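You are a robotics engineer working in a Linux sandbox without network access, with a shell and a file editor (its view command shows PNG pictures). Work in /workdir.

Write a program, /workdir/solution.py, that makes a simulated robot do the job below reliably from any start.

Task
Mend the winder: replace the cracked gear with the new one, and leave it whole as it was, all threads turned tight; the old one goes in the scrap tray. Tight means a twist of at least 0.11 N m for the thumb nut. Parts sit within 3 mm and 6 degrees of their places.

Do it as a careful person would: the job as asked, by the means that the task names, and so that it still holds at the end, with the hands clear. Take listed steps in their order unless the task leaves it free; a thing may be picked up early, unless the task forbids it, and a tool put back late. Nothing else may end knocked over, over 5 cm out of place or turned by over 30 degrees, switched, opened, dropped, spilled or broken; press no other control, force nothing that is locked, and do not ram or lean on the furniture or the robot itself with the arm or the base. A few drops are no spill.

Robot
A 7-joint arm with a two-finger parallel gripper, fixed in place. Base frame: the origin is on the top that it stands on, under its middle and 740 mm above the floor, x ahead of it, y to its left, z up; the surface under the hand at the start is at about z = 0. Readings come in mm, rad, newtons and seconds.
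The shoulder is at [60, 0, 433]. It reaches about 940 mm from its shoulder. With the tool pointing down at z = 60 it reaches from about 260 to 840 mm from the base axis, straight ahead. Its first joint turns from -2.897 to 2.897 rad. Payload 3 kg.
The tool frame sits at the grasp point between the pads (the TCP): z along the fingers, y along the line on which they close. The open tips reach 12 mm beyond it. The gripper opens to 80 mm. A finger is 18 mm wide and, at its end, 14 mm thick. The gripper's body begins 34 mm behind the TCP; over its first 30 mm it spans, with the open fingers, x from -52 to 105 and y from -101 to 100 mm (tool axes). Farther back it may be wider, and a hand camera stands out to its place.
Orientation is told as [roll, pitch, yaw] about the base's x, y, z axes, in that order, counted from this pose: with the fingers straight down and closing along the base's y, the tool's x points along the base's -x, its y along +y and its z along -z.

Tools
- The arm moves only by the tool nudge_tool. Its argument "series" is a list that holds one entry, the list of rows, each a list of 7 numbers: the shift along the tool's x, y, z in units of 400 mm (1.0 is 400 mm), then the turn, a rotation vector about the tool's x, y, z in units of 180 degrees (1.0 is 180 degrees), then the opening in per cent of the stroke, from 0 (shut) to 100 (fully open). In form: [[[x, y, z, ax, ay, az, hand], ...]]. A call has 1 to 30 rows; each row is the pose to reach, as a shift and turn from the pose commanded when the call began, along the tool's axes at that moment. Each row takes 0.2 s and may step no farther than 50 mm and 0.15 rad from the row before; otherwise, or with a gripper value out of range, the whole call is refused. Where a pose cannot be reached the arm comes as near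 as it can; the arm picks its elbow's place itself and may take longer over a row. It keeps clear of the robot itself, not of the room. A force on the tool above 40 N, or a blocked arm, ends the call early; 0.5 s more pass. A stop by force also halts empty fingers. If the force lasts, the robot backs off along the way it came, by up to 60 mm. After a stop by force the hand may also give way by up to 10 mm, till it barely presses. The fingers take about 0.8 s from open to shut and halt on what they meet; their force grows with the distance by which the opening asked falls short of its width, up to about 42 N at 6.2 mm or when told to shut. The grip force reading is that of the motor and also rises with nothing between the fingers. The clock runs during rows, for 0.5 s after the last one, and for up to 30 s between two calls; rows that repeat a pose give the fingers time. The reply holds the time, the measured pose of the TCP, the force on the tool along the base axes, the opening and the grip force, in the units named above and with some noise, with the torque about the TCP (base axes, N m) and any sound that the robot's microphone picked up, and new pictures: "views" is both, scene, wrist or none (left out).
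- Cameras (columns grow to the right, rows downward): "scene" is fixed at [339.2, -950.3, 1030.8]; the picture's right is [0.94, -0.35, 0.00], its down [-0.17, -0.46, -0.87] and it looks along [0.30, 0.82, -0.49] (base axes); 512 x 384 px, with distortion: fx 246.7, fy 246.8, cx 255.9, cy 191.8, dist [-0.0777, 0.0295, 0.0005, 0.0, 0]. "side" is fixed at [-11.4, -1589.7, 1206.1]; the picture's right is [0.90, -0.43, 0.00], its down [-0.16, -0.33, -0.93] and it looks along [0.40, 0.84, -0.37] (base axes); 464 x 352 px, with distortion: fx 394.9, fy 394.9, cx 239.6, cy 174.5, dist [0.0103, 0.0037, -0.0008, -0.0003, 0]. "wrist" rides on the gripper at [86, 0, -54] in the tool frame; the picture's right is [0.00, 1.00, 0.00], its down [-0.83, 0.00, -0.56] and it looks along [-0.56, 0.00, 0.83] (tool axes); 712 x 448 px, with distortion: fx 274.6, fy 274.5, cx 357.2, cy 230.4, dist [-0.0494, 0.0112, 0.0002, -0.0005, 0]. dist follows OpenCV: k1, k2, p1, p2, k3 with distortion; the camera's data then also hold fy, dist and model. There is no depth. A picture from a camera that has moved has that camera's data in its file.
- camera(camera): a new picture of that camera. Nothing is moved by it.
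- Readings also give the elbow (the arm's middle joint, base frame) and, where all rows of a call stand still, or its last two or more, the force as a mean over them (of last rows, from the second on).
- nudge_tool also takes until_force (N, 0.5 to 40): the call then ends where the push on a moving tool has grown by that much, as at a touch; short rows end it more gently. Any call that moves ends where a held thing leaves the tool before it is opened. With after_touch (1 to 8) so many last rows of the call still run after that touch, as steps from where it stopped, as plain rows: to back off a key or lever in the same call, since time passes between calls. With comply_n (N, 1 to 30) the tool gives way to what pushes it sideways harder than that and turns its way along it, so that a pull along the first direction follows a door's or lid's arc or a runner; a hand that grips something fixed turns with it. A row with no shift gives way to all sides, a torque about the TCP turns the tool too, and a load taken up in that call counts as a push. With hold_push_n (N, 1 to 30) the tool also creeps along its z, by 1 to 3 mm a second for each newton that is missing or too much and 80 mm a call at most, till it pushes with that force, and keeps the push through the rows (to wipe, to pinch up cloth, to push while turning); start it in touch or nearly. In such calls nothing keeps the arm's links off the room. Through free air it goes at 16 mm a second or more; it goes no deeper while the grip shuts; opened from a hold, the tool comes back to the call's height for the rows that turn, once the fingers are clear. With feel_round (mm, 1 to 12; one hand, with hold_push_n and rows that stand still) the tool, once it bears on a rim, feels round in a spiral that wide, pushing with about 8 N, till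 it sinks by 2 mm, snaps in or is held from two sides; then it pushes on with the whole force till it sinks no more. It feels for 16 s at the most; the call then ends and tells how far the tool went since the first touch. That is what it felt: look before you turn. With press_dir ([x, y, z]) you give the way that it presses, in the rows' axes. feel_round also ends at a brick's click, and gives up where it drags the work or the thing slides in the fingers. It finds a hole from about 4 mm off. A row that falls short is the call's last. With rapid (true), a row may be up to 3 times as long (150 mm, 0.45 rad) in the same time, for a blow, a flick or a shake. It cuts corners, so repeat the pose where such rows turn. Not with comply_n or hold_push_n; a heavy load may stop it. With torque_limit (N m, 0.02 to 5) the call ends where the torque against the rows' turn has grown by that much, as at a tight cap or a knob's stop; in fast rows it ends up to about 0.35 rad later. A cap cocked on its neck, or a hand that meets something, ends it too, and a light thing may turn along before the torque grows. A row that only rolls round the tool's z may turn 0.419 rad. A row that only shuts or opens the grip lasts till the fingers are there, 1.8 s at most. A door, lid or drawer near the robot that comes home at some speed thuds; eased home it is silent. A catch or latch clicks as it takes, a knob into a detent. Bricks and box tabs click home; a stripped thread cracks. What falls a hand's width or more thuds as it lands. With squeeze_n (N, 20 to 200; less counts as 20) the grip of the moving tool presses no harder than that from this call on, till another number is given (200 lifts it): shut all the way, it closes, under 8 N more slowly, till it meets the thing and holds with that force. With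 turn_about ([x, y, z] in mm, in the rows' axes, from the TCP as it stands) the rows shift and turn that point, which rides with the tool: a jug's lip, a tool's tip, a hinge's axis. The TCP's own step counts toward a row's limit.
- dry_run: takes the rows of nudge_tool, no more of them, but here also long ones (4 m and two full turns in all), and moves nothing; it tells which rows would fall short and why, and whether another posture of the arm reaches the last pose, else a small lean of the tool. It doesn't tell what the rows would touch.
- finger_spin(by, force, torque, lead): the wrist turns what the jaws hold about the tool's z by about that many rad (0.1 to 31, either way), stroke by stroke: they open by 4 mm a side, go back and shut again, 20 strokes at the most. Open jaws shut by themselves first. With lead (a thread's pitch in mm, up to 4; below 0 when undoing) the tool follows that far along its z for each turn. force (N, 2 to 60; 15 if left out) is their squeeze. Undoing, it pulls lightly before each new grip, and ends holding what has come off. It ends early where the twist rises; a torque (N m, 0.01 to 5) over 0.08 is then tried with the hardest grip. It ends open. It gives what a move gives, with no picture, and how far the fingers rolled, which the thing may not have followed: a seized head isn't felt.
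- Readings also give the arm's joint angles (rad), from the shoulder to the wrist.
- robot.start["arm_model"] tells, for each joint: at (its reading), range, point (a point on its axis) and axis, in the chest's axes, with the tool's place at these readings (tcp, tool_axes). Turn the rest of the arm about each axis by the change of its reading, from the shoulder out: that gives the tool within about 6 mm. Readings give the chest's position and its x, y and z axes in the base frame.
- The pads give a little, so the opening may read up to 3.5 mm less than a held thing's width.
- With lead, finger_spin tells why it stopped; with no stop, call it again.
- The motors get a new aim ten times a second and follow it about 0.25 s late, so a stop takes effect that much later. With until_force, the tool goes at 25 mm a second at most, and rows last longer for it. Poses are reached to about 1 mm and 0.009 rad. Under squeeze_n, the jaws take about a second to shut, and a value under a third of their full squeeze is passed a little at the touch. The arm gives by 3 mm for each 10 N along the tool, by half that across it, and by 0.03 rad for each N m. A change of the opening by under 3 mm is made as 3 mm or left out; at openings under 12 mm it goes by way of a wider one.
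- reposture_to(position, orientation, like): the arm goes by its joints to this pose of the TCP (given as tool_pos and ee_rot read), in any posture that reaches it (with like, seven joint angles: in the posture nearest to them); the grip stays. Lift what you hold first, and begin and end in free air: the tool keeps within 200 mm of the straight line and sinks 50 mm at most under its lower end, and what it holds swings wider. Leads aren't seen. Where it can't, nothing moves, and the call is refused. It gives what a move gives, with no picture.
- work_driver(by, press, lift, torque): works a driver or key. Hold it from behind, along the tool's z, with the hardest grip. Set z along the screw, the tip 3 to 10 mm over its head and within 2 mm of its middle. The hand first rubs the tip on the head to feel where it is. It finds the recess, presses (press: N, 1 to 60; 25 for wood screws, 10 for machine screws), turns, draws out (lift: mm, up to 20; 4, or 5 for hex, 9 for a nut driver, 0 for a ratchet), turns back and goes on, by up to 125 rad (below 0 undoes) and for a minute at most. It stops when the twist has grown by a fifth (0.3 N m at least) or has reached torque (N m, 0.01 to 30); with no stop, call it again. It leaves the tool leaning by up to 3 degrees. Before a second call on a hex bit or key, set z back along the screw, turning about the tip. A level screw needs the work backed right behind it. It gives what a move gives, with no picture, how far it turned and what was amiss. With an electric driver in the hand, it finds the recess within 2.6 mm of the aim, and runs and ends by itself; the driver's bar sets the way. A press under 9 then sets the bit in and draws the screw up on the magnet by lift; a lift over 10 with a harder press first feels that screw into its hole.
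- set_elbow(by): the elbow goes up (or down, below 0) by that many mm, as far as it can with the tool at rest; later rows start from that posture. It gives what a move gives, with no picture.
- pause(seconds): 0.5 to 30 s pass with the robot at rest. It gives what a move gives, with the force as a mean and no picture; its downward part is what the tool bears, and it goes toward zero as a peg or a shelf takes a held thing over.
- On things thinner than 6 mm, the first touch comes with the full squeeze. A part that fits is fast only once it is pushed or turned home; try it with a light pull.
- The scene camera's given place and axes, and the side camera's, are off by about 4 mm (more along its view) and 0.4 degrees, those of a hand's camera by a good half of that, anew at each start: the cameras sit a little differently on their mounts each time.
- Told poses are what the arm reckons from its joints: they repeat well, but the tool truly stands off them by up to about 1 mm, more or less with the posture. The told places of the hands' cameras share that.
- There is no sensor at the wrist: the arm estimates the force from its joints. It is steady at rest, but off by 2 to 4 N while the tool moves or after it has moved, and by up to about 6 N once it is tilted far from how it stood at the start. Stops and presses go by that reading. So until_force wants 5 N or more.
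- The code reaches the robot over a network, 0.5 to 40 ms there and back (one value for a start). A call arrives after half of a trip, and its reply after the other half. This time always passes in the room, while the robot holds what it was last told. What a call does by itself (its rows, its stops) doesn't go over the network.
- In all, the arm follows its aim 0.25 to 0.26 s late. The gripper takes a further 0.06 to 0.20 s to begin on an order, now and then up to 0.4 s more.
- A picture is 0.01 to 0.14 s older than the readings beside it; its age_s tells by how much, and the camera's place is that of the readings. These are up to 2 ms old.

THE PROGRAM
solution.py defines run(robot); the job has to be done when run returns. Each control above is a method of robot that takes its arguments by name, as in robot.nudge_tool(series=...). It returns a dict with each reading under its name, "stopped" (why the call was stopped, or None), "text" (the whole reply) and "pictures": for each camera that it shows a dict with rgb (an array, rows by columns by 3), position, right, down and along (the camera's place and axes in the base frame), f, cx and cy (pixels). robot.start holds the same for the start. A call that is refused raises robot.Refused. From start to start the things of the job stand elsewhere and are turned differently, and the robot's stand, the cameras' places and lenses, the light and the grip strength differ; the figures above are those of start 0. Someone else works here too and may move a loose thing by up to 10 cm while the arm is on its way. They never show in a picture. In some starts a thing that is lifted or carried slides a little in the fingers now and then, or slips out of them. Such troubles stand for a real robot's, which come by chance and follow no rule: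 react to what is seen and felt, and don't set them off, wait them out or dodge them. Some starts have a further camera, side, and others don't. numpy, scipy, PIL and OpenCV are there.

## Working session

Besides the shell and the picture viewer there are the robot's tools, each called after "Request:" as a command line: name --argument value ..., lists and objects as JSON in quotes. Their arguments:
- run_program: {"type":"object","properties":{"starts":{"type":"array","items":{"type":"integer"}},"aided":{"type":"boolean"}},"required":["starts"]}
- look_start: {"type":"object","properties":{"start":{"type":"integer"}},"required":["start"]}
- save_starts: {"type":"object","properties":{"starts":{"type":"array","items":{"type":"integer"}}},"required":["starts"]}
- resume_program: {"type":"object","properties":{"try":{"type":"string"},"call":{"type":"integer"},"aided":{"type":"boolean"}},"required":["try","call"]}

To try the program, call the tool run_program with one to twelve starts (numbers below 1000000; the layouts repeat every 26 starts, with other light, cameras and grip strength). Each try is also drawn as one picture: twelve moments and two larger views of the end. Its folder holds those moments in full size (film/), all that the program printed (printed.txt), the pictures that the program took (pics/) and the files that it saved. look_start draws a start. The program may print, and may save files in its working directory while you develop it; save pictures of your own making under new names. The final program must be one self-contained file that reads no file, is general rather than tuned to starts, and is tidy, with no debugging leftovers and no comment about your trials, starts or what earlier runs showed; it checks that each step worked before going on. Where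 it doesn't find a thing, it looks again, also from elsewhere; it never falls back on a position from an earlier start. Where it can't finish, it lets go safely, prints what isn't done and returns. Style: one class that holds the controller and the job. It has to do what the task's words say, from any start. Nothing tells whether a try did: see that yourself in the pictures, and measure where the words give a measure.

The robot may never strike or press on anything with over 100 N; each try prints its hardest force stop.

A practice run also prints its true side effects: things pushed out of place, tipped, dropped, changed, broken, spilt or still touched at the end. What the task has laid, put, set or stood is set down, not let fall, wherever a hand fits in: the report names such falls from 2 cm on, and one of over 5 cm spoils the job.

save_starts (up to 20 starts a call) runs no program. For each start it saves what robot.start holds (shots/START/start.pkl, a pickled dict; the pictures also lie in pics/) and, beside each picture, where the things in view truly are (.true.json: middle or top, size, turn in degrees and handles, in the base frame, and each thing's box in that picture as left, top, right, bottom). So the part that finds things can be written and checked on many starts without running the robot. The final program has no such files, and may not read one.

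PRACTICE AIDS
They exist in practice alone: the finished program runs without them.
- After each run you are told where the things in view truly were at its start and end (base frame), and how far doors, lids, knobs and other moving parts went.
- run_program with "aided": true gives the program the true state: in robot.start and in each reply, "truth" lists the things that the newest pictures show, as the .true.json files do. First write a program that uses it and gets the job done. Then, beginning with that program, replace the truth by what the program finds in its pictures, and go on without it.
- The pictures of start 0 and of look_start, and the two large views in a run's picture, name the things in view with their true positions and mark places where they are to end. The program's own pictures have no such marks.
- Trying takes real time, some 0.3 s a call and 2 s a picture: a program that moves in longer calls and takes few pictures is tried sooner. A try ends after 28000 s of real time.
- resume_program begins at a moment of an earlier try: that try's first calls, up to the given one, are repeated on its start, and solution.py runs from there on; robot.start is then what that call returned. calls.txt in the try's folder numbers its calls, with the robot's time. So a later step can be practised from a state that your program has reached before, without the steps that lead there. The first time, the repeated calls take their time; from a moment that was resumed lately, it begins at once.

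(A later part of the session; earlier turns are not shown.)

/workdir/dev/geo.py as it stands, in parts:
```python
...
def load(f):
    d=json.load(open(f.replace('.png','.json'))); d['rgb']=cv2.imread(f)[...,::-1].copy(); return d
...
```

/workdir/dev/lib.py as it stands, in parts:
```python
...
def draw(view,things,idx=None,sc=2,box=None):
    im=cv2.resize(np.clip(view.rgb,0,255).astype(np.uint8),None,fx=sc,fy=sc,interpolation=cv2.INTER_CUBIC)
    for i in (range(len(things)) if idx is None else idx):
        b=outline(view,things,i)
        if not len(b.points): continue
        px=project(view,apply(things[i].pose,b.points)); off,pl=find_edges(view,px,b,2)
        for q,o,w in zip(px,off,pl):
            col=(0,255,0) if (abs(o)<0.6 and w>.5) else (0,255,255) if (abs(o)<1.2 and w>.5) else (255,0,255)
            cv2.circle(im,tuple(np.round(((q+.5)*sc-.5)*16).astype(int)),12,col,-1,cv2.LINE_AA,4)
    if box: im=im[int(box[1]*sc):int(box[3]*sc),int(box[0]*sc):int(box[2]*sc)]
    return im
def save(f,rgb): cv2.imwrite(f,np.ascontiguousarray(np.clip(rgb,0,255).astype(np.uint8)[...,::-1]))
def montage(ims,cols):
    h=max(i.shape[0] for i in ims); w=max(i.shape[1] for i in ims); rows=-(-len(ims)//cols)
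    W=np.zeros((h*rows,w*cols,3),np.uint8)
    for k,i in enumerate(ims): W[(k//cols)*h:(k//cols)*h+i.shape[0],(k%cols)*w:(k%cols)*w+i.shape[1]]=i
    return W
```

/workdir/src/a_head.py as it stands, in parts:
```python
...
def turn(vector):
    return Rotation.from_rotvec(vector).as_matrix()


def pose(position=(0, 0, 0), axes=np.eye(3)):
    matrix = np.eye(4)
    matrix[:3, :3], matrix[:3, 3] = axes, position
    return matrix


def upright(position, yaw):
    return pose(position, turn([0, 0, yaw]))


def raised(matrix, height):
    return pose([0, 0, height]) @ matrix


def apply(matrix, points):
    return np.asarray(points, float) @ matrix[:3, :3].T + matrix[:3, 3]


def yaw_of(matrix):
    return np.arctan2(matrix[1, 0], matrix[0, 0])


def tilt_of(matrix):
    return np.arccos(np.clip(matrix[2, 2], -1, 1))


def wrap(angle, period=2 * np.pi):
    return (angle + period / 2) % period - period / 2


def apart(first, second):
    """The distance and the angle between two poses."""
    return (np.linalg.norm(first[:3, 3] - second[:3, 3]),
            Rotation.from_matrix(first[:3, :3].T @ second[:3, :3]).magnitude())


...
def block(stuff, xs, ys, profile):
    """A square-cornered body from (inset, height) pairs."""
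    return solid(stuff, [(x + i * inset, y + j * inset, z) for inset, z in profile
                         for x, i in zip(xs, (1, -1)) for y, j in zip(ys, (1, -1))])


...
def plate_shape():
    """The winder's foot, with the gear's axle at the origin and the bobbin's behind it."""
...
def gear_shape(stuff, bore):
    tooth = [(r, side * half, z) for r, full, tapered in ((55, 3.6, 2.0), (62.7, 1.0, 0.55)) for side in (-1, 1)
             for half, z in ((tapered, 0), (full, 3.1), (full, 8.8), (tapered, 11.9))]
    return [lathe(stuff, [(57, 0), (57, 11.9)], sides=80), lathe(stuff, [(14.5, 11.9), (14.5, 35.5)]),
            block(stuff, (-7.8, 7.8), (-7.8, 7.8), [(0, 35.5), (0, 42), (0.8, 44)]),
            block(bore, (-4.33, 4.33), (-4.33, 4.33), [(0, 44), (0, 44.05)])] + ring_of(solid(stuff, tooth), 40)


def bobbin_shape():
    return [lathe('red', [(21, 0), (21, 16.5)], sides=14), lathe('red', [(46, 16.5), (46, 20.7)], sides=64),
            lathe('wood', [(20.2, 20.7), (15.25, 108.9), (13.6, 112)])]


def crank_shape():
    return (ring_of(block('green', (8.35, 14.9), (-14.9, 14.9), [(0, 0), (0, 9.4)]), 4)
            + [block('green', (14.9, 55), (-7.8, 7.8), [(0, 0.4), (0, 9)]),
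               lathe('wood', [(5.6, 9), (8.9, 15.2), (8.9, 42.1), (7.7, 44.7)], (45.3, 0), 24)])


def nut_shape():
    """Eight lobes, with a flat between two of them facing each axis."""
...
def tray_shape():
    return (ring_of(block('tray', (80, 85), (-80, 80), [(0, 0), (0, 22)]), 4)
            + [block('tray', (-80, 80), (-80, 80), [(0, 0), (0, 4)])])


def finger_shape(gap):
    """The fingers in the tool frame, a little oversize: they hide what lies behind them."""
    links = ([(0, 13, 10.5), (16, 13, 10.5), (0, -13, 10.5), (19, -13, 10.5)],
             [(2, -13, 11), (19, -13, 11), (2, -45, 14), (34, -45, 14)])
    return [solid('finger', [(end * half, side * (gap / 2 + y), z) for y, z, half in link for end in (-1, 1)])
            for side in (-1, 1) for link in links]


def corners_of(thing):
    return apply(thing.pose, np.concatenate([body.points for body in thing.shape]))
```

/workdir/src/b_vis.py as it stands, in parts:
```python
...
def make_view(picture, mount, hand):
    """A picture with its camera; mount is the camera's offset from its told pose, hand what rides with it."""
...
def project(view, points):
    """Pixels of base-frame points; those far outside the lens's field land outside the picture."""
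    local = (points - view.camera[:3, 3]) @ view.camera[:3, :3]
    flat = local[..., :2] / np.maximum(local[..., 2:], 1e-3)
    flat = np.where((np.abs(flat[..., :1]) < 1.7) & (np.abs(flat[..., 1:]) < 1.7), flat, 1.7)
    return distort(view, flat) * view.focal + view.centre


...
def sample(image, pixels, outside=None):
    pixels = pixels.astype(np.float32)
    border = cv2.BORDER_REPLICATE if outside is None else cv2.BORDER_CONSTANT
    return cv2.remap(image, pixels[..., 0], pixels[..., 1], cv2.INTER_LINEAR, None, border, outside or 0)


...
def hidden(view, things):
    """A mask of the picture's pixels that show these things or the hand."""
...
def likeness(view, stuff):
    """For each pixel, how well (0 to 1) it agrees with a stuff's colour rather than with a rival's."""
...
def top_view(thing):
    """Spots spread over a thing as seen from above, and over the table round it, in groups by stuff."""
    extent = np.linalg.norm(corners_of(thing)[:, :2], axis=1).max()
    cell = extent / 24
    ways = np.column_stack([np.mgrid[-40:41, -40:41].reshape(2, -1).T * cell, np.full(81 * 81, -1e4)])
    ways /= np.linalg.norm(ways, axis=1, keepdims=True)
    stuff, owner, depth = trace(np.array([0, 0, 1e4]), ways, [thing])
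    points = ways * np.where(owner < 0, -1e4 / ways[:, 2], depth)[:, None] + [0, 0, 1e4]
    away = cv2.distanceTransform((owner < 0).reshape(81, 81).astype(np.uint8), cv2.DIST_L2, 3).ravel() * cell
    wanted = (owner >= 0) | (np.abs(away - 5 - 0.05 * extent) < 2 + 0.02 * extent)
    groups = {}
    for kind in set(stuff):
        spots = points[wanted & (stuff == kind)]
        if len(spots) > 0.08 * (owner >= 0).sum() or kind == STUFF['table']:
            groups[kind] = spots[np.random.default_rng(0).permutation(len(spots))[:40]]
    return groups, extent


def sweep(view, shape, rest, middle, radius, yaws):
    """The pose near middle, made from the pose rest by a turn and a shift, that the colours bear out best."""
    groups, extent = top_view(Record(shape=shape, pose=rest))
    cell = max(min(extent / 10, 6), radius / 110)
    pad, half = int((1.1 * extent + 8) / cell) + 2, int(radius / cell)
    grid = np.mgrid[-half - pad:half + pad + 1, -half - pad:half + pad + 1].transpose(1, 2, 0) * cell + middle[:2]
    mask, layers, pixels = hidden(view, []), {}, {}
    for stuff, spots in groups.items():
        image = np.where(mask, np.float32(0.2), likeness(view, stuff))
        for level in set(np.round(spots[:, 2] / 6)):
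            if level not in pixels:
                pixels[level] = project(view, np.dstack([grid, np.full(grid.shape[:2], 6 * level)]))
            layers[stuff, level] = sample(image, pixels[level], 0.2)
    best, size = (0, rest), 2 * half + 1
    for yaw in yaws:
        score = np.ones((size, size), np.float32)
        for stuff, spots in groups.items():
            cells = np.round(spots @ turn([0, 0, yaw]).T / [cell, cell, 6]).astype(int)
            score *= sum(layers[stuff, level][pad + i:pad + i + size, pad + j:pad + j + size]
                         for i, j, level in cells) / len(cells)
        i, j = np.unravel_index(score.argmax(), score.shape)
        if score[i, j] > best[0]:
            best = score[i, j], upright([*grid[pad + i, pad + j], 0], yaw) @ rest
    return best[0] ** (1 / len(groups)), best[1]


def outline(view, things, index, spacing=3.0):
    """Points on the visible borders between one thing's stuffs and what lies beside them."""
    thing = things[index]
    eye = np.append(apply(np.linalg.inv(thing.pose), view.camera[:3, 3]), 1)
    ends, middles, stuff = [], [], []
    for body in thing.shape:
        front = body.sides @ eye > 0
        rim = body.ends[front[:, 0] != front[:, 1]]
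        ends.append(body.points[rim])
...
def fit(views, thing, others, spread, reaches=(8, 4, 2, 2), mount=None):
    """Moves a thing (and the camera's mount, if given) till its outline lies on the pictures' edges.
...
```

View /workdir/dev/a.png

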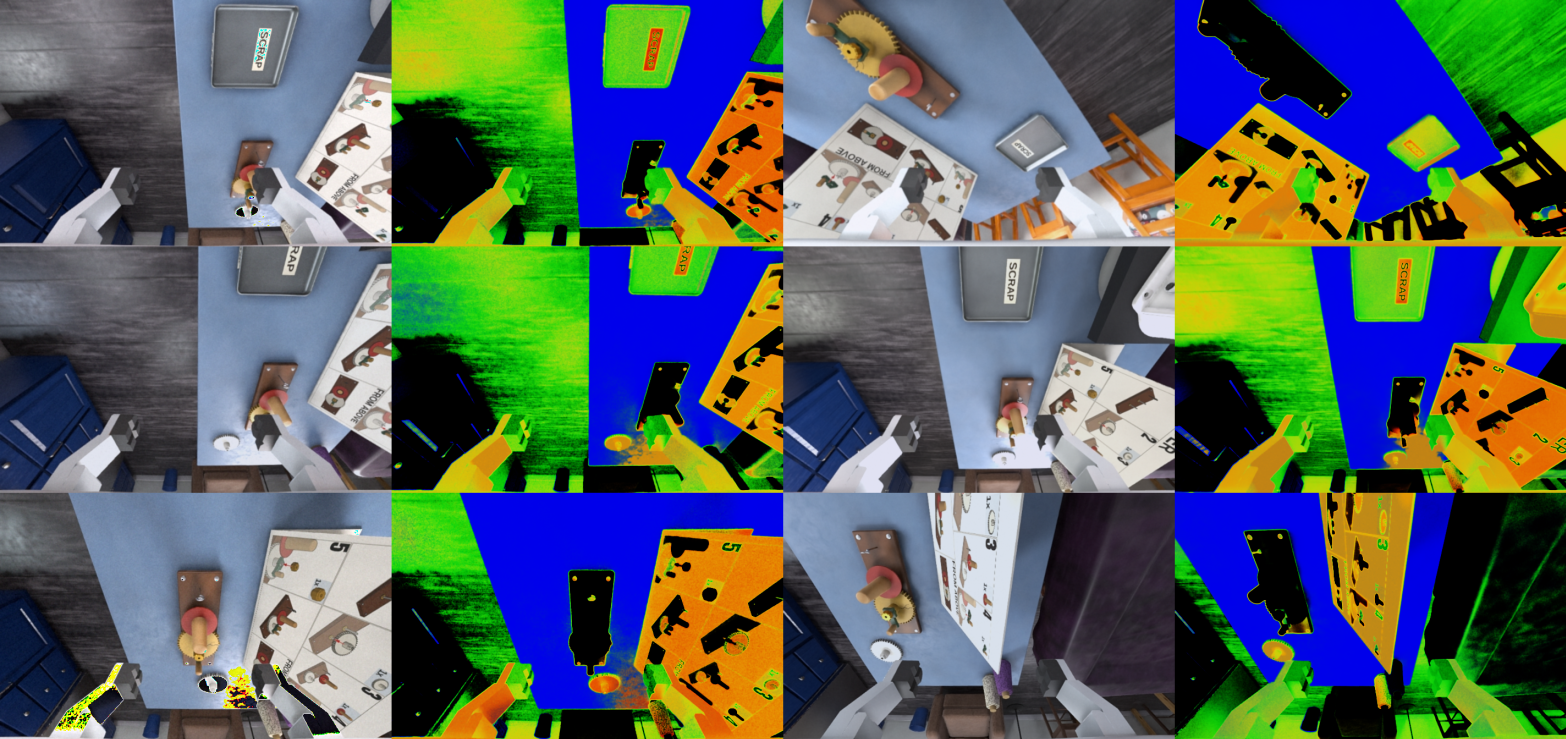

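```bash
cd /workdir/src; python - <<'E'
s=open('b_vis.py').read()
a=s.index('def sweep'); b=s.index('def outline')
s=s[:a]+'''def sweep(view, shape, rest, middle, radius, yaws):
    """The poses near middle, made from the pose rest by a turn and a shift, that the colours bear out best."""
    groups, extent = top_view(Record(shape=shape, pose=rest))
    cell = max(min(extent / 10, 6), radius / 110)
    pad, half = int((1.15 * extent + 10) / cell) + 2, int(radius / cell)
    grid = np.mgrid[-half - pad:half + pad + 1, -half - pad:half + pad + 1].transpose(1, 2, 0) * cell + middle[:2]
    mask, layers, pixels = hidden(view, []), {}, {}
    for stuff, spots in groups.items():
        image = np.where(mask, np.float32(0.3), likeness(view, stuff))
        for level in set(np.round(spots[:, 2] / 6)):
            if level not in pixels:
                pixels[level] = project(view, np.dstack([grid, np.full(grid.shape[:2], 6 * level)]))
            layers[stuff, level] = sample(image, pixels[level], 0.3)
    size = 2 * half + 1
    scores = np.ones((len(yaws), size, size), np.float32)
    for score, yaw in zip(scores, yaws):
        for stuff, spots in groups.items():
            cells = np.round(spots @ turn([0, 0, yaw]).T / [cell, cell, 6]).astype(int)
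            score *= (sum(layers[stuff, level][pad + i:pad + i + size, pad + j:pad + j + size]
                          for i, j, level in cells) / len(cells)) ** (1 / len(groups))
    peaks = []
    for _ in range(3):
        k, i, j = np.unravel_index(scores.argmax(), scores.shape)
        peaks.append(Record(score=scores[k, i, j], pose=upright([*grid[pad + i, pad + j], 0], yaws[k]) @ rest))
        scores[:, np.linalg.norm(grid - grid[pad + i, pad + j], axis=2)[pad:-pad, pad:-pad] < extent] = 0
    return [peak for peak in peaks if peak.score > 0.42]


'''+s[b:]
s=s.replace("np.abs(away - 5 - 0.05 * extent) < 2 + 0.02 * extent","np.abs(away - 6 - 0.09 * extent) < 2 + 0.02 * extent")
open('b_vis.py','w').write(s)
E
cat > c_robot.py <<'E'
# The robot and the room round it

FIRST_JOINT = np.array([60.0, 0.0])
DOWN = np.diag([-1.0, 1.0, -1.0])
REACH = 762
SURVEY_HEIGHT = 400
HAND_UNDERSIDE = np.array([(x, y, -34) for x in (-26, -9, 9, 26) for y in np.linspace(-101, 101, 13)]
                          + [(x, y, -51) for x in (-52, 45, 65, 85, 104) for y in np.linspace(-45, 45, 6)])
STAND = Record(shape=[block('finger', (-200, 148), (-125, 215), [(0, 70), (0, 100)])], pose=np.eye(4))
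CELL = 4.0
MAP_POINTS = np.mgrid[-1100:1100:CELL, -1100:1100:CELL, 0:1].transpose(1, 2, 3, 0)[:, :, 0]


def hand_pose(position, heading, lean=0.0):
    """The tool pointing down with its camera facing along heading, and leaning its fingers that way."""
    return pose(position, turn([0, 0, heading]) @ turn([0, -lean, 0]) @ DOWN)


def bearing_of(point):
    return np.arctan2(*(point[:2] - FIRST_JOINT)[::-1])


def radius_of(point):
    return np.linalg.norm(point[:2] - FIRST_JOINT)


def point_at(radius, bearing, height):
    return np.array([*(FIRST_JOINT + radius * np.array([np.cos(bearing), np.sin(bearing)])), height])


def to_polar(tool):
    """Radius, bearing, height, two tilts and the twist, which is counted within the last joint's range."""
    bearing = bearing_of(tool[:3, 3])
    axes = turn([0, 0, -bearing]) @ tool[:3, :3] @ DOWN
    tilt = np.cross([0, 0, 1], axes[:, 2]) / np.sinc(tilt_of(axes) / np.pi)
    twist = wrap(yaw_of(turn(-tilt) @ axes) - np.pi / 4) + np.pi / 4
    return np.array([radius_of(tool[:3, 3]), bearing, tool[2, 3], tilt[0], tilt[1], twist])


def from_polar(polar):
    axes = turn([0, 0, polar[1]]) @ turn([polar[3], polar[4], 0]) @ turn([0, 0, polar[5]]) @ DOWN
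    return pose(point_at(*polar[:3]), axes)


def cells_of(points):
    return np.clip(np.round((points[..., :2] - MAP_POINTS[0, 0, :2]) / CELL).astype(int), 0, len(MAP_POINTS) - 1)


def read_map(chart, points):
    cells = cells_of(points)
    return chart[cells[..., 0], cells[..., 1]]


def distance_to(mask):
    return cv2.distanceTransform((~mask).astype(np.uint8), cv2.DIST_L2, 5) * CELL


def height_map(things):
    heights = np.zeros(MAP_POINTS.shape[:2], np.float32)
    bodies = [apply(thing.pose, body.points) for thing in things for body in thing.shape]
    for points in sorted(bodies, key=lambda body: body[:, 2].max()):
        cv2.fillConvexPoly(heights, cv2.convexHull(cells_of(points)[:, ::-1].astype(np.int32)), points[:, 2].max())
    return heights


def clearance(heights, tool, points):
    """The least height above the map of points that ride with the tool."""
    points = apply(tool, points)
    return (points[:, 2] - read_map(heights, points)).min()


# The job's things

def part(shape, seat, grasp, width, symmetry, entry):
    """seat: its place on the plate; grasp: where the fingers close, on what width; symmetry: how many of its
    yaws look alike (0: all); entry: how far above its seat it meets its axle."""
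    return Record(shape=shape, seat=np.array(seat, float), grasp=np.array(grasp, float), width=width,
                  symmetry=symmetry, entry=entry, pose=None)


def winder_parts():
    return {'cracked gear': part(gear_shape('yellow', 'hole'), (0, 0, 21), (0, 0, 26), 29.5, 4, 54),
            'new gear': part(gear_shape('white', 'bore'), (0, 0, 21), (0, 0, 26), 29.5, 4, 54),
            'bobbin': part(bobbin_shape(), (-81, 0, 21), (0, 0, 95), 32, 0, 49),
            'crank': part(crank_shape(), (0, 0, 56.5), (45.3, 0, 35), 17.5, 1, 18.5),
            'nut': part(nut_shape(), (0, 0, 67), (0, 0, 18), 25.5, 8, 8)}


FITTED = ('cracked gear', 'bobbin', 'crank', 'nut')
CRANK_DROOP = 0.07
PITCH = 1.0
STROKE = np.pi / 2
TIGHT = 0.3
RESTING = (6, 6, 0.7, 0.004, 0.004, 0.15)
IN_HAND = (3, 3, 3, 0.08, 0.08, 0.15)


class Trouble(Exception):
    """A step did not work; it may be tried again."""


E
cat > d_job.py <<'E'
class WinderMender:
    """Drives the arm, keeps track of the things on the table and does the job."""

    def __init__(self, robot):
        self.robot = robot
        self.mount = np.eye(4)
        self.opening = 80.0
        self.held = None
        self.in_hand = None
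        self.things = winder_parts()
        self.things['plate'] = Record(shape=plate_shape(), symmetry=1, pose=None)
        self.things['tray'] = Record(shape=tray_shape(), symmetry=4, pose=None)
        self.seats = {}
        self.heading = None
        self.overviews = []
        self.bare = np.zeros(MAP_POINTS.shape[:2], bool)
        self.clutter = np.zeros(MAP_POINTS.shape[:2], np.float32)
        self.take_reading(robot.start)

    # Moving

    def take_reading(self, reply):
        self.reply = reply
        self.tool = pose(reply['tool_pos'], Rotation.from_euler('xyz', reply['ee_rot']).as_matrix() @ DOWN)
        if self.held:
            self.things[self.held].pose = self.tool @ self.in_hand
            if reply['finger_gap'] < self.things[self.held].width - 6:
                name, self.held = self.held, None
                raise Trouble(f'the {name} slipped out of the fingers')

    def row(self, offset):
        """A row for a pose that is given in the tool's frame."""
        spin = Rotation.from_matrix(offset[:3, :3]).as_rotvec()
        return [float(value) for value in (*offset[:3, 3] / 400, *spin / np.pi, self.opening / 0.8)]

    def send(self, rows, **options):
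        """Runs rows and tells whether they were stopped."""
        self.take_reading(self.robot.nudge_tool(series=[rows], **options))
        return bool(self.reply['stopped'])

    def follow(self, poses, **options):
        for first in range(0, len(poses), 20):
            back = np.linalg.inv(self.tool)
            if self.send([self.row(back @ target) for target in poses[first:first + 20]], **options):
                return True
        return False

    def move(self, target, step=30, **options):
        """Goes straight to a pose and tells whether it was stopped on the way."""
        distance, angle = apart(self.tool, target)
        count = int(max(distance / step, angle / 0.13)) + 1
        spin = Rotation.from_matrix(target[:3, :3] @ self.tool[:3, :3].T).as_rotvec()
        return self.follow([pose(self.tool[:3, 3] + share * (target[:3, 3] - self.tool[:3, 3]),
                                 turn(share * spin) @ self.tool[:3, :3])
                            for share in np.arange(1, count + 1) / count], **options)

    def rise(self, height, step=20, **options):
        return self.move(raised(self.tool, height), step, **options)

    def travel(self, target):
        """Goes to a pose round the robot and over all that stands in the way; a load is kept low."""
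        heights, underside, step = self.relief(), self.underside(), 18 if self.held else 35
        start, end = to_polar(self.tool), to_polar(target)
        change = np.abs(end - start)
        length = np.hypot(change[0], change[1] * max(start[0], end[0]))
        count = int(max(np.hypot(length, change[2]) / step, np.linalg.norm(change[3:]) / 0.08, change[1] / 0.05)) + 1
        fine = np.linspace(start, end, 4 * count + 1)
        least = np.array([point[2] + 22 - clearance(heights, from_polar(point), underside) for point in fine])
        kept = [0, -1] if self.held else slice(None)
        least[kept] = np.maximum(least, fine[:, 2])[kept]
        order = np.arange(len(fine))
        fine[:, 2] = (least - np.maximum(np.abs(order[:, None] - order) - 3, 0) * step / 6).max(1)
        stopped = fine[0, 2] > start[2] + 1 and self.rise(fine[0, 2] - start[2])
        stopped = stopped or self.follow([from_polar(point) for point in fine[4::4]]) or self.move(target, 15)
        if stopped or apart(self.tool, target)[0] > 6:
            raise Trouble('the arm did not get through')

    def grip(self, opening):
        self.opening = opening
        self.send([self.row(np.eye(4))] * 2)

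    def let_go(self):
        name, self.held = self.held, None
        self.grip(self.things[name].width + 14)

    def can_reach(self, target):
        path = np.linspace(to_polar(self.tool), to_polar(target), 9)[1:]
        rows = [self.row(np.linalg.inv(self.tool) @ from_polar(point)) for point in path]
        return not self.robot.dry_run(series=[rows]).get('would fall short')

    # The map

    def placed(self, *left_out):
        return [thing for name, thing in self.things.items() if thing.pose is not None and name not in left_out]

    def relief(self, *left_out):
        """The heights of all that stands on the table, widened by a margin."""
        heights = height_map(self.placed(self.held, *left_out) + [STAND])
        return cv2.dilate(np.maximum(heights, self.clutter), cv2.getStructuringElement(cv2.MORPH_ELLIPSE, (5, 5)))

    def underside(self):
        """The low points of the hand and its load, in the tool's frame."""
        gap = self.reply['finger_gap']
        points = [HAND_UNDERSIDE, [(x, side * (gap / 2 + y), 12) for x in (-9, 9) for y in (0, 14) for side in (-1, 1)]]
        if self.held:
            corners = corners_of(Record(shape=self.things[self.held].shape, pose=self.in_hand))
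            points += [(corners - [0, 0, 0]) * [share, share, 1] for share in (0.3, 0.65, 1)]
        return np.concatenate(points)

    def chart_table(self):
        """Marks where the table was seen bare, and counts what else stands on it as a steep obstacle."""
        seen, known = np.zeros_like(self.bare), height_map(self.placed()) > 0
        for view in self.overviews:
            pixels = project(view, MAP_POINTS)
            plain = sample((~hidden(view, self.placed())).astype(np.float32), pixels, 0) > 0.99
            self.bare |= plain & (sample(likeness(view, STUFF['table']), pixels, 0) > 0.35)
            seen |= plain
        self.bare = cv2.medianBlur(self.bare.astype(np.uint8), 5) > 0
        labels = cv2.connectedComponents((self.bare | known).astype(np.uint8))[1]
        top = labels == read_map(labels, self.things['plate'].pose[:3, 3])
        table = np.zeros(top.shape, np.uint8)
        cv2.fillConvexPoly(table, cv2.convexHull(cv2.findNonZero(top.astype(np.uint8))), 1)
        self.bare = top
        self.clutter = np.minimum(2.5 * distance_to(top | ~seen | (table == 0)), 280).astype(np.float32)

    def effort(self, tool, heights):
        """A cost for a pose of the hand: awkward for the wrist, or too near to something."""
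        twist = to_polar(tool)[5]
        return (abs(twist - 0.2) + 8 * max(abs(twist - np.pi / 4) - 2.3, 0)
                + 0.5 * max(3 - clearance(heights, tool, HAND_UNDERSIDE), 0))

    # Seeing

    def look(self):
        self.send([self.row(np.eye(4))], views='wrist')
        fingers = Record(shape=finger_shape(self.reply['finger_gap']), pose=self.tool)
        return make_view(self.reply['pictures']['wrist'], self.mount, [fingers])

    def measure(self, name, views, spread=RESTING, guess=None, reaches=(8, 4, 2, 2)):
        thing = self.things[name]
        guessed = Record(shape=thing.shape, pose=thing.pose if guess is None else guess)
        return fit(views, guessed, self.placed(name), spread, reaches)

    def measure_gear(self, name, views, spread, guess):
        """A gear's teeth tell its yaw but for whole teeth; the square on its hub tells those."""
        gear = self.things[name]
        best = self.measure(name, views, spread, guess)
        half = self.measure(name, views, spread, best.pose @ upright((0, 0, 0), np.pi / 40))
        best = max(best, half, key=lambda result: result.match)
        square = Record(shape=gear.shape[2:4], pose=best.pose)
        around = self.placed(name) + [Record(shape=gear.shape[:2], pose=best.pose)]
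        for _ in range(3):
            square.pose = max((fit(views, Record(shape=square.shape, pose=square.pose @ upright((0, 0, 0), yaw)),
                                   around, (0.5, 0.5, 0.3, 1e-3, 1e-3, 0.2), (2, 2)) for yaw in (-0.5, -0.25, 0, 0.25, 0.5, 0.78)),
                              key=lambda result: result.match).pose
            break
        teeth = round(yaw_of(np.linalg.inv(best.pose) @ square.pose) / (np.pi / 20))
        return self.measure(name, views, spread, best.pose @ upright((0, 0, 0), wrap(teeth * np.pi / 20, np.pi / 2)), (2, 2))

    def seek(self, name, view, middle, radius):
        """Searches a picture for a thing that rests on the table."""
        thing = self.things[name]
        turns = {'nut': 1, 'bobbin': 1, 'tray': 12, 'crank': 36, 'winder': 72}.get(name, 1)
        yaws = np.arange(turns) * 2 * np.pi / max(thing.symmetry, 1) / turns
        results = [self.measure(name, [view], RESTING, peak.pose, (10, 6, 3, 2))
                   for peak in sweep(view, thing.shape, np.eye(4), middle, radius, yaws)]
        return max(results, key=lambda result: result.match, default=Record(match=0, pose=None))

    def overview(self, bearing, radius=400):
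        self.travel(hand_pose(point_at(radius, bearing, SURVEY_HEIGHT), bearing, -0.3))
        return self.look()

    def survey(self):
        """Looks over the table from above till the winder, the new gear and the tray are found."""
        self.grip(80)
        self.rise(max(SURVEY_HEIGHT - self.tool[2, 3], 0))
        first = bearing_of(self.tool[:3, 3])
        for bearing in first + np.array([0, -0.8, 0.8]):
            self.overviews.append(self.overview(bearing, 380))
        self.overviews.append(self.overview(first, 650))


def run(robot):
    WinderMender(robot).survey()
E
cat > ../dev/wrap.py <<'E'


# ---- development wrapper
import pickle, time, os
np.set_printoptions(precision=2, suppress=True, linewidth=200)
class Dev(WinderMender):
    count = 0
    def look(self):
        view = super().look()
        Dev.count += 1
        pickle.dump(dict(pic=self.reply['pictures']['wrist'], tool=self.tool, gap=self.reply['finger_gap'], mount=self.mount, truth=self.reply.get('truth'),
                         poses={n: t.pose for n, t in self.things.items()}, held=self.held), open(f'v{Dev.count:03d}.pkl', 'wb'))
        view.number = Dev.count
        return view
def run(robot):
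    m = Dev(robot); m.survey()
    print(m.tool)
E
cat > ../dev/mk.sh <<'E'
#!/bin/bash
# mk.sh [clean]
cat /workdir/src/[a-d]_*.py > /workdir/solution.py
[ "$1" = clean ] || cat /workdir/dev/${1:-wrap}.py >> /workdir/solution.py
python -m py_compile /workdir/solution.py && wc -l /workdir/solution.py
E
chmod +x ../dev/mk.sh; ../dev/mk.sh
```

```text
719 /workdir/solution.py
```

Request:
run_program --starts '[3,8,7]' --aided true

```text
start 3: the program ran to its end; ended at 28 s after 15 calls; force stops 0; side effects: none; picture: runs/014_start3/film.png
truly, at the start (base frame, mm): new gear middle [686.0, 351.0, 22.0], turned -174.0 degrees; bobbin middle [420.0, 194.0, 77.0], turned 45.0 degrees; crank middle [493.0, 266.0, 78.0], turned 45.0 degrees; thumb nut middle [477.0, 251.0, 76.0], turned 45.0 degrees; cracked gear middle [477.0, 251.0, 43.0], turned 45.0 degrees; scrap tray top [198.0, -141.0, 4.0], turned 45.0 degrees; leaflet middle [291.0, 399.0, 133.0], turned 41.0 degrees
truly, at the end (base frame, mm): new gear middle [686.0, 351.0, 22.0], turned -174.0 degrees; bobbin middle [420.0, 194.0, 77.0], turned 45.0 degrees; crank middle [493.0, 266.0, 78.0], turned 45.0 degrees; thumb nut middle [477.0, 251.0, 76.0], turned 45.0 degrees; cracked gear middle [477.0, 251.0, 43.0], turned 45.0 degrees; scrap tray top [198.0, -141.0, 4.0], turned 45.0 degrees
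[[ -0.88  -0.38  -0.27 660.5 ]
 [ -0.37   0.92  -0.12 249.6 ]
 [  0.3   -0.    -0.96 400.6 ]
 [  0.     0.     0.     1.  ]]

start 8: the program ran to its end; ended at 28 s after 15 calls; force stops 0; side effects: none; picture: runs/014_start8/film.png
truly, at the start (base frame, mm): new gear middle [170.0, -174.0, 22.0], turned 160.0 degrees; bobbin middle [358.0, 160.0, 77.0], turned -135.0 degrees; crank middle [285.0, 87.0, 78.0], turned -135.0 degrees; thumb nut middle [300.0, 103.0, 76.0], turned -135.0 degrees; cracked gear middle [300.0, 103.0, 43.0], turned -135.0 degrees; scrap tray top [580.0, 495.0, 4.0], turned -135.0 degrees
truly, at the end (base frame, mm): new gear middle [170.0, -174.0, 22.0], turned 160.0 degrees; bobbin middle [358.0, 160.0, 77.0], turned -135.0 degrees; crank middle [285.0, 87.0, 78.0], turned -135.0 degrees; thumb nut middle [300.0, 103.0, 76.0], turned -135.0 degrees; cracked gear middle [300.0, 103.0, 43.0], turned -135.0 degrees; scrap tray top [580.0, 495.0, 4.0], turned -135.0 degrees; scrap tray middle [580.0, 495.0, 11.0], turned -135.0 degrees
[[ -0.51  -0.84  -0.16 405.1 ]
 [ -0.81   0.54  -0.25 550.2 ]
 [  0.3   -0.    -0.96 399.8 ]
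 [  0.     0.     0.     1.  ]]

start 7: the program ran to its end; ended at 25 s after 15 calls; force stops 0; side effects: none; picture: runs/014_start7/film.png
truly, at the start (base frame, mm): new gear middle [828.0, -373.0, 22.0], turned 154.0 degrees; bobbin middle [534.0, -260.0, 77.0], turned 0.0 degrees; crank middle [637.0, -260.0, 78.0], turned 0.0 degrees; thumb nut middle [615.0, -260.0, 76.0], turned 0.0 degrees; cracked gear middle [615.0, -260.0, 43.0], turned 0.0 degrees; scrap tray top [140.0, -340.0, 4.0], turned 0.0 degrees; leaflet middle [424.0, -38.0, 133.0], turned -5.0 degrees
truly, at the end (base frame, mm): new gear middle [828.0, -373.0, 22.0], turned 154.0 degrees; bobbin middle [534.0, -260.0, 77.0], turned 0.0 degrees; crank middle [637.0, -260.0, 78.0], turned 0.0 degrees; thumb nut middle [615.0, -260.0, 76.0], turned 0.0 degrees; cracked gear middle [615.0, -260.0, 43.0], turned 0.0 degrees; scrap tray top [140.0, -340.0, 4.0], turned 0.0 degrees
[[  -0.86    0.44   -0.27  643.7 ]
 [   0.42    0.9     0.13 -286.  ]
 [   0.3    -0.     -0.95  401.1 ]
 [   0.      0.      0.      1.  ]]
```

```bash
cd /workdir/dev; cat >> lib.py <<'E'
def loadview(run,n,mount=None):
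    d=pickle.load(open(f'/workdir/runs/{run}/v{n:03d}.pkl','rb'))
    v=make_view(d['pic'],d['mount'] if mount is None else mount,[Record(shape=finger_shape(d['gap']),pose=d['tool'])]); v.d=d
    return v
E
sed -i 's/im=cv2.resize(np.clip(view.rgb/im=cv2.resize(np.clip(view.rgb/' lib.py
python - <<'E'
from lib import *
ims=[loadview(r,n).d['pic']['rgb'] for r in ('014_start3','014_start8','014_start7') for n in (1,2,3,4)]
save('a.png',cv2.resize(montage(ims,4),None,fx=.62,fy=.62,interpolation=cv2.INTER_AREA))
E
```

```text
(no output)
```

View /workdir/dev/a.png

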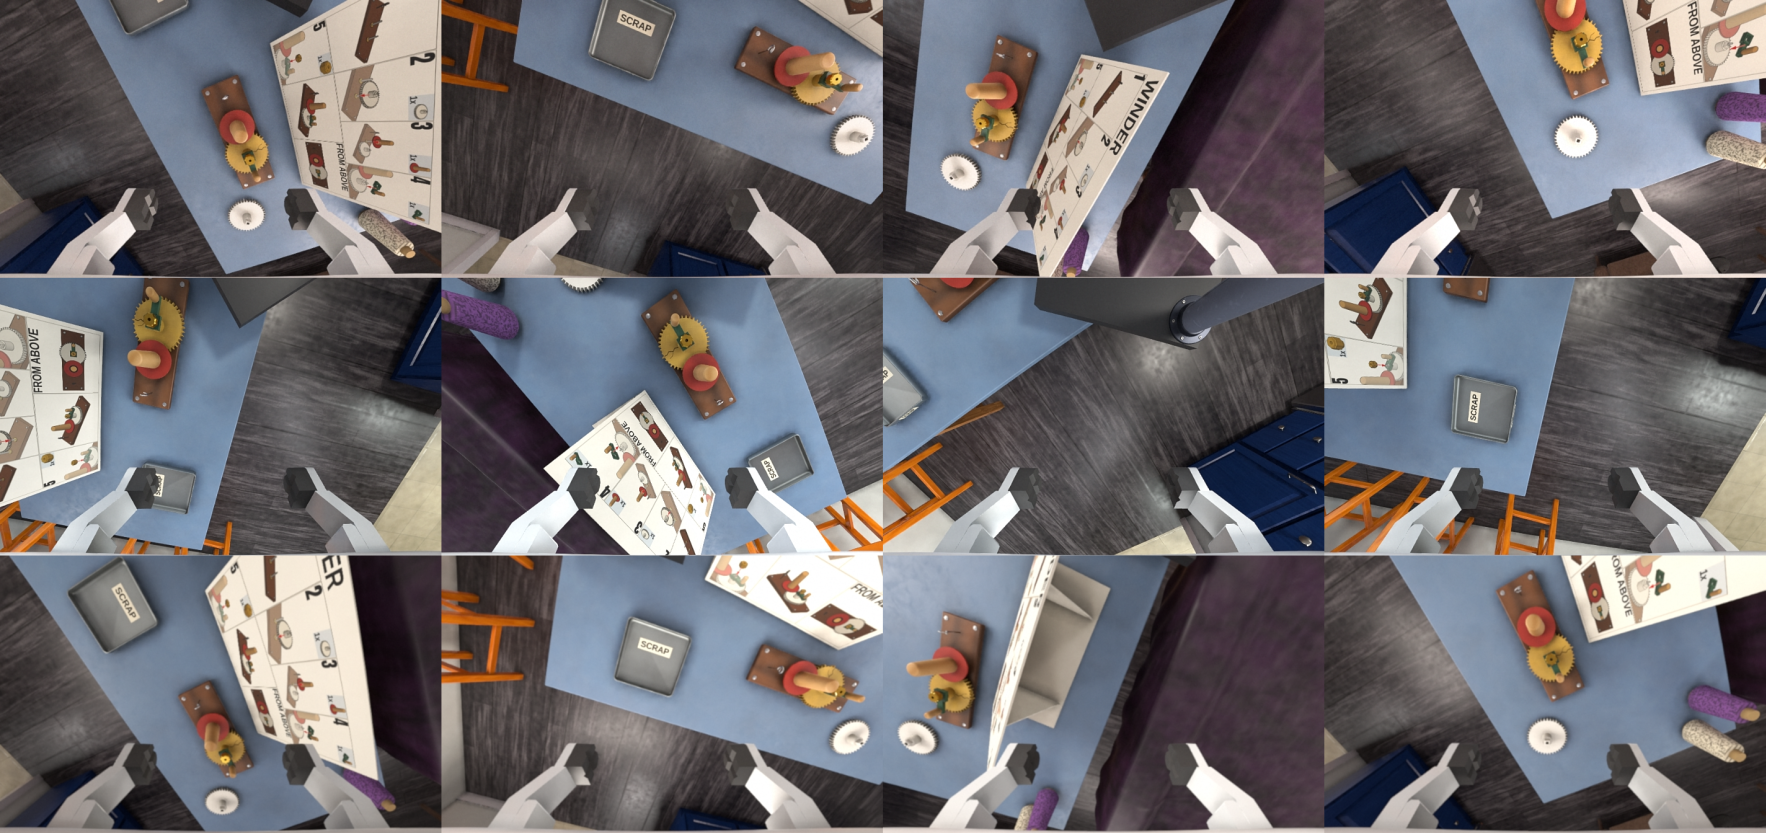

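```bash
cd /workdir/dev; sed '/^def run/,$d' wrap.py > w0.py; cp w0.py exp.py; cat >> exp.py <<'E'
def run(robot):
    m = Dev(robot); m.rise(400-m.tool[2,3])
    for b in (1.0,0,-1.0,-1.6):
        m.travel(hand_pose(point_at(290,b,360),b,-0.55)); m.look(); print(m.reply['joint angles'])
    m.travel(hand_pose(point_at(330,-1.0,200),-1.0,-0.9)); m.look(); print(m.reply['joint angles'])
E
./mk.sh exp
```

```text
721 /workdir/solution.py
```

Request:
run_program --starts '[3,8]' --aided true

```text
start 3: the program ran to its end; ended at 28 s after 16 calls; force stops 0; side effects: none; picture: runs/015_start3/film.png
truly, at the start (base frame, mm): new gear middle [686.0, 351.0, 22.0], turned -174.0 degrees; bobbin middle [420.0, 194.0, 77.0], turned 45.0 degrees; crank middle [493.0, 266.0, 78.0], turned 45.0 degrees; thumb nut middle [477.0, 251.0, 76.0], turned 45.0 degrees; cracked gear middle [477.0, 251.0, 43.0], turned 45.0 degrees; scrap tray top [198.0, -141.0, 4.0], turned 45.0 degrees; leaflet middle [291.0, 399.0, 133.0], turned 41.0 degrees
truly, at the end (base frame, mm): new gear middle [686.0, 351.0, 22.0], turned -174.0 degrees; bobbin middle [420.0, 194.0, 77.0], turned 45.0 degrees; crank middle [493.0, 266.0, 78.0], turned 45.0 degrees; thumb nut middle [477.0, 251.0, 76.0], turned 45.0 degrees; cracked gear middle [477.0, 251.0, 43.0], turned 45.0 degrees; scrap tray top [198.0, -141.0, 4.0], turned 45.0 degrees; scrap tray middle [198.0, -141.0, 11.0], turned 45.0 degrees
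[0.721, -0.354, 0.272, 2.587, 0.068, 1.45, -0.079]
[0.185, -0.351, -0.178, 2.592, -0.049, 1.443, 0.052]
[-0.333, -0.428, -0.648, 2.583, -0.185, 1.464, 0.206]
[-0.691, -0.525, -0.874, 2.574, -0.283, 1.503, 0.323]
[-0.297, 0.468, -0.688, 2.297, 0.236, 1.419, -0.225]

start 8: the program ran to its end; ended at 29 s after 18 calls; force stops 0; side effects: none; picture: runs/015_start8/film.png
truly, at the start (base frame, mm): new gear middle [170.0, -174.0, 22.0], turned 160.0 degrees; bobbin middle [358.0, 160.0, 77.0], turned -135.0 degrees; crank middle [285.0, 87.0, 78.0], turned -135.0 degrees; thumb nut middle [300.0, 103.0, 76.0], turned -135.0 degrees; cracked gear middle [300.0, 103.0, 43.0], turned -135.0 degrees; scrap tray top [580.0, 495.0, 4.0], turned -135.0 degrees
truly, at the end (base frame, mm): new gear middle [170.0, -174.0, 22.0], turned 160.0 degrees; bobbin middle [358.0, 160.0, 77.0], turned -135.0 degrees; crank middle [285.0, 87.0, 78.0], turned -135.0 degrees; thumb nut middle [300.0, 103.0, 76.0], turned -135.0 degrees; cracked gear middle [300.0, 103.0, 43.0], turned -135.0 degrees; scrap tray top [580.0, 495.0, 4.0], turned -135.0 degrees; weaving cone middle [241.0, -396.0, 75.0], turned -135.0 degrees; weaving cone middle [340.0, -353.0, 75.0], turned -135.0 degrees
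[1.119, -0.337, -0.119, 2.583, -0.024, 1.45, 0.028]
[0.599, -0.41, -0.581, 2.585, -0.162, 1.463, 0.183]
[-0.019, -0.572, -0.941, 2.571, -0.325, 1.518, 0.363]
[-0.468, -0.719, -1.073, 2.562, -0.428, 1.573, 0.499]
[1.077, -0.705, -2.098, 2.279, -0.463, 1.513, 0.449]
```

```bash
cd /workdir/dev; python - <<'E'
from lib import *
ims=[]
for r in ('015_start3','015_start8'):
  for n in (2,3,5):
    v=loadview(r,n); im=v.d['pic']['rgb'].copy()
    P=np.array([(-200,-125),(148,-125),(148,215),(-200,215),(-200,-125)],float)
    for a,b in zip(P,P[1:]):
        for t in np.linspace(0,1,60):
            q=project(v,np.r_[a+t*(b-a),100.]); cv2.circle(im,tuple(int(x) for x in q),1,(255,0,0),-1)
    ims.append(im)
save('a.png',cv2.resize(montage(ims,3),None,fx=.85,fy=.85,interpolation=cv2.INTER_AREA))
E
```

```text
(no output)
```

View /workdir/dev/a.png

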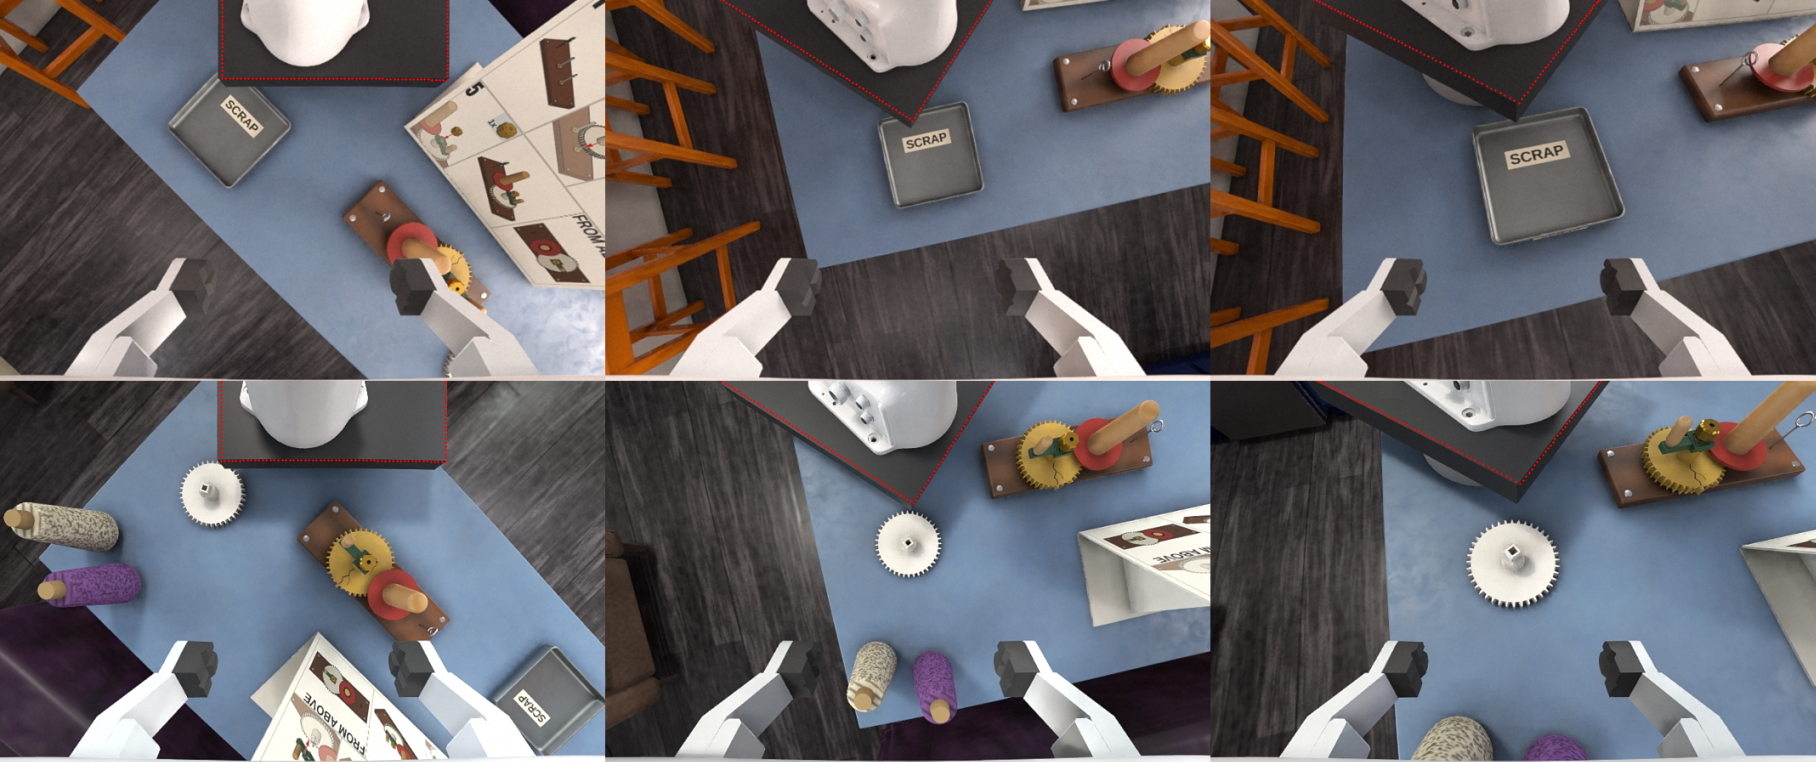

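```bash
cd /workdir/dev; cp w0.py exp.py; cat >> exp.py <<'E'
def run(robot):
    m = Dev(robot); m.rise(400-m.tool[2,3]); m.grip(40)
    m.travel(hand_pose(point_at(330,-0.8,250),-0.8,0))
    whys=set()
    for p in ([217,-141,30],[198,-141,30],[170,-174,26],[190,-200,26],[236,-133,26],[260,0,26],[240,0,26]):
        p=np.array(p,float); b=bearing_of(p); print(p,radius_of(p))
        for lean in (0,0.3,0.55):
            out=''
            for tw in range(-120,225,15):
                target=from_polar([radius_of(p),b,p[2],0,lean,np.radians(tw)])
                path = np.linspace(to_polar(m.tool), to_polar(raised(target,100)), 9)[1:]
                rows = [m.row(np.linalg.inv(m.tool) @ x) for x in [from_polar(point) for point in path]+[raised(target,50),target]]
                r=robot.dry_run(series=[rows]); f=r.get('would fall short')
                out+='X' if f else '.'
                if f and tw in (0,90,180) and lean==0: print('   ',tw,r['text'][:330].replace('\n',' '))
            print(lean,out)
E
./mk.sh exp
```

```text
732 /workdir/solution.py
```

Request:
run_program --starts '[3]' --aided true

```text
start 3: the program ran to its end; ended at 29 s after 488 calls; force stops 0; side effects: none; picture: runs/016_start3/film.png
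truly, at the start (base frame, mm): new gear middle [686.0, 351.0, 22.0], turned -174.0 degrees; bobbin middle [420.0, 194.0, 77.0], turned 45.0 degrees; crank middle [493.0, 266.0, 78.0], turned 45.0 degrees; thumb nut middle [477.0, 251.0, 76.0], turned 45.0 degrees; cracked gear middle [477.0, 251.0, 43.0], turned 45.0 degrees; scrap tray top [198.0, -141.0, 4.0], turned 45.0 degrees; leaflet middle [291.0, 399.0, 133.0], turned 41.0 degrees
truly, at the end (base frame, mm): new gear middle [686.0, 351.0, 22.0], turned -174.0 degrees; bobbin middle [420.0, 194.0, 77.0], turned 45.0 degrees; crank middle [493.0, 266.0, 78.0], turned 45.0 degrees; thumb nut middle [477.0, 251.0, 76.0], turned 45.0 degrees; cracked gear middle [477.0, 251.0, 43.0], turned 45.0 degrees; scrap tray top [198.0, -141.0, 4.0], turned 45.0 degrees; scrap tray middle [198.0, -141.0, 11.0], turned 45.0 degrees
h the tool turned by [0.105, 0.506, 0.0] rad about the base axes)
    180 would fall short: row 7, 8, 9, 10 (row 7: joint 1, 7 at its end (1 is at the shoulder); short by 6.0 mm and 0.07 rad; another posture of the arm reaches the last pose)
0 .XXX...XXX...XXX...XXXX
0.3 ..X...........X........
0.55 .......................
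[ 236. -133.   26.] 220.60145058453264
    0 would fall short: row 10 (row 10: the arm would meet the robot's body; short by 17.0 mm and 0.0 rad; no clear posture reaches the last pose from here; it does with the tool turned by [-0.209, 0.157, 0.0] rad about the base axes)
    90 would fall short: row 10 (row 10: the arm would meet the robot's body; short by 31.0 mm and 0.0 rad; no clear posture reaches the last pose from here; it does with the tool turned by [-0.209, 0.157, 0.0] rad about the base axes)
    180 would fall short: row 7 (row 7: joint 1, 4, 7 at its end (1 is at the shoulder); short by 6.0 mm and 0.087 rad; another posture of the arm reaches the last pose)
0 ..XXXX..XXX...XXXX.XXX.
0.3 ....................X.X
0.55 ....................X.X
[260.   0.  26.] 200.0
    0 would fall short: row 6, 7, 8, 9, 10 (row 6: joint 4 at its end (1 is at the shoulder); short by 21.0 mm and 0.07 rad; another posture of the arm reaches the last pose)
    90 would fall short: row 6, 7, 8, 9, 10 (row 6: joint 4 at its end (1 is at the shoulder); short by 20.0 mm and 0.175 rad; another posture of the arm reaches the last pose)
    180 would fall short: row 6, 7 (row 6: joint 4 at its end (1 is at the shoulder); short by 20.0 mm and 0.297 rad; another posture of the arm reaches the last pose)
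0 XXXXXXXXXXXXXXXXXXXXXXX
0.3 .................XXXXXX
0.55 .................XXXXXX
[240.   0.  26.] 180.0
    0 would fall short: row 5, 6, 7, 8, 9, 10 (row 5: joint 4 at its end (1 is at the shoulder); short by 28.0 mm and 0.087 rad; no clear posture reaches the last pose from here; it does with the tool turned by [0.0, 0.262, 0.0] rad about the base axes)
    90 would fall short: row 5, 6, 7, 8, 9, 10 (row 5: joint 4 at its end (1 is at the shoulder); short by 27.0 mm and 0.227 rad; no clear posture reaches the last pose from here; it does with the tool turned by [0.0, 0.262, 0.0] rad about the base axes)
    180 would fall short: row 5, 6, 7 (row 5: joint 4 at its end (1 is at the shoulder); short by 27.0 mm and 0.367 rad; another posture of the arm reaches the last pose)
0 XXXXXXXXXXXXXXXXXXXXXXX
0.3 .XXX...XXX...XXX.XXXXXX
0.55 .................XXXXXX
```

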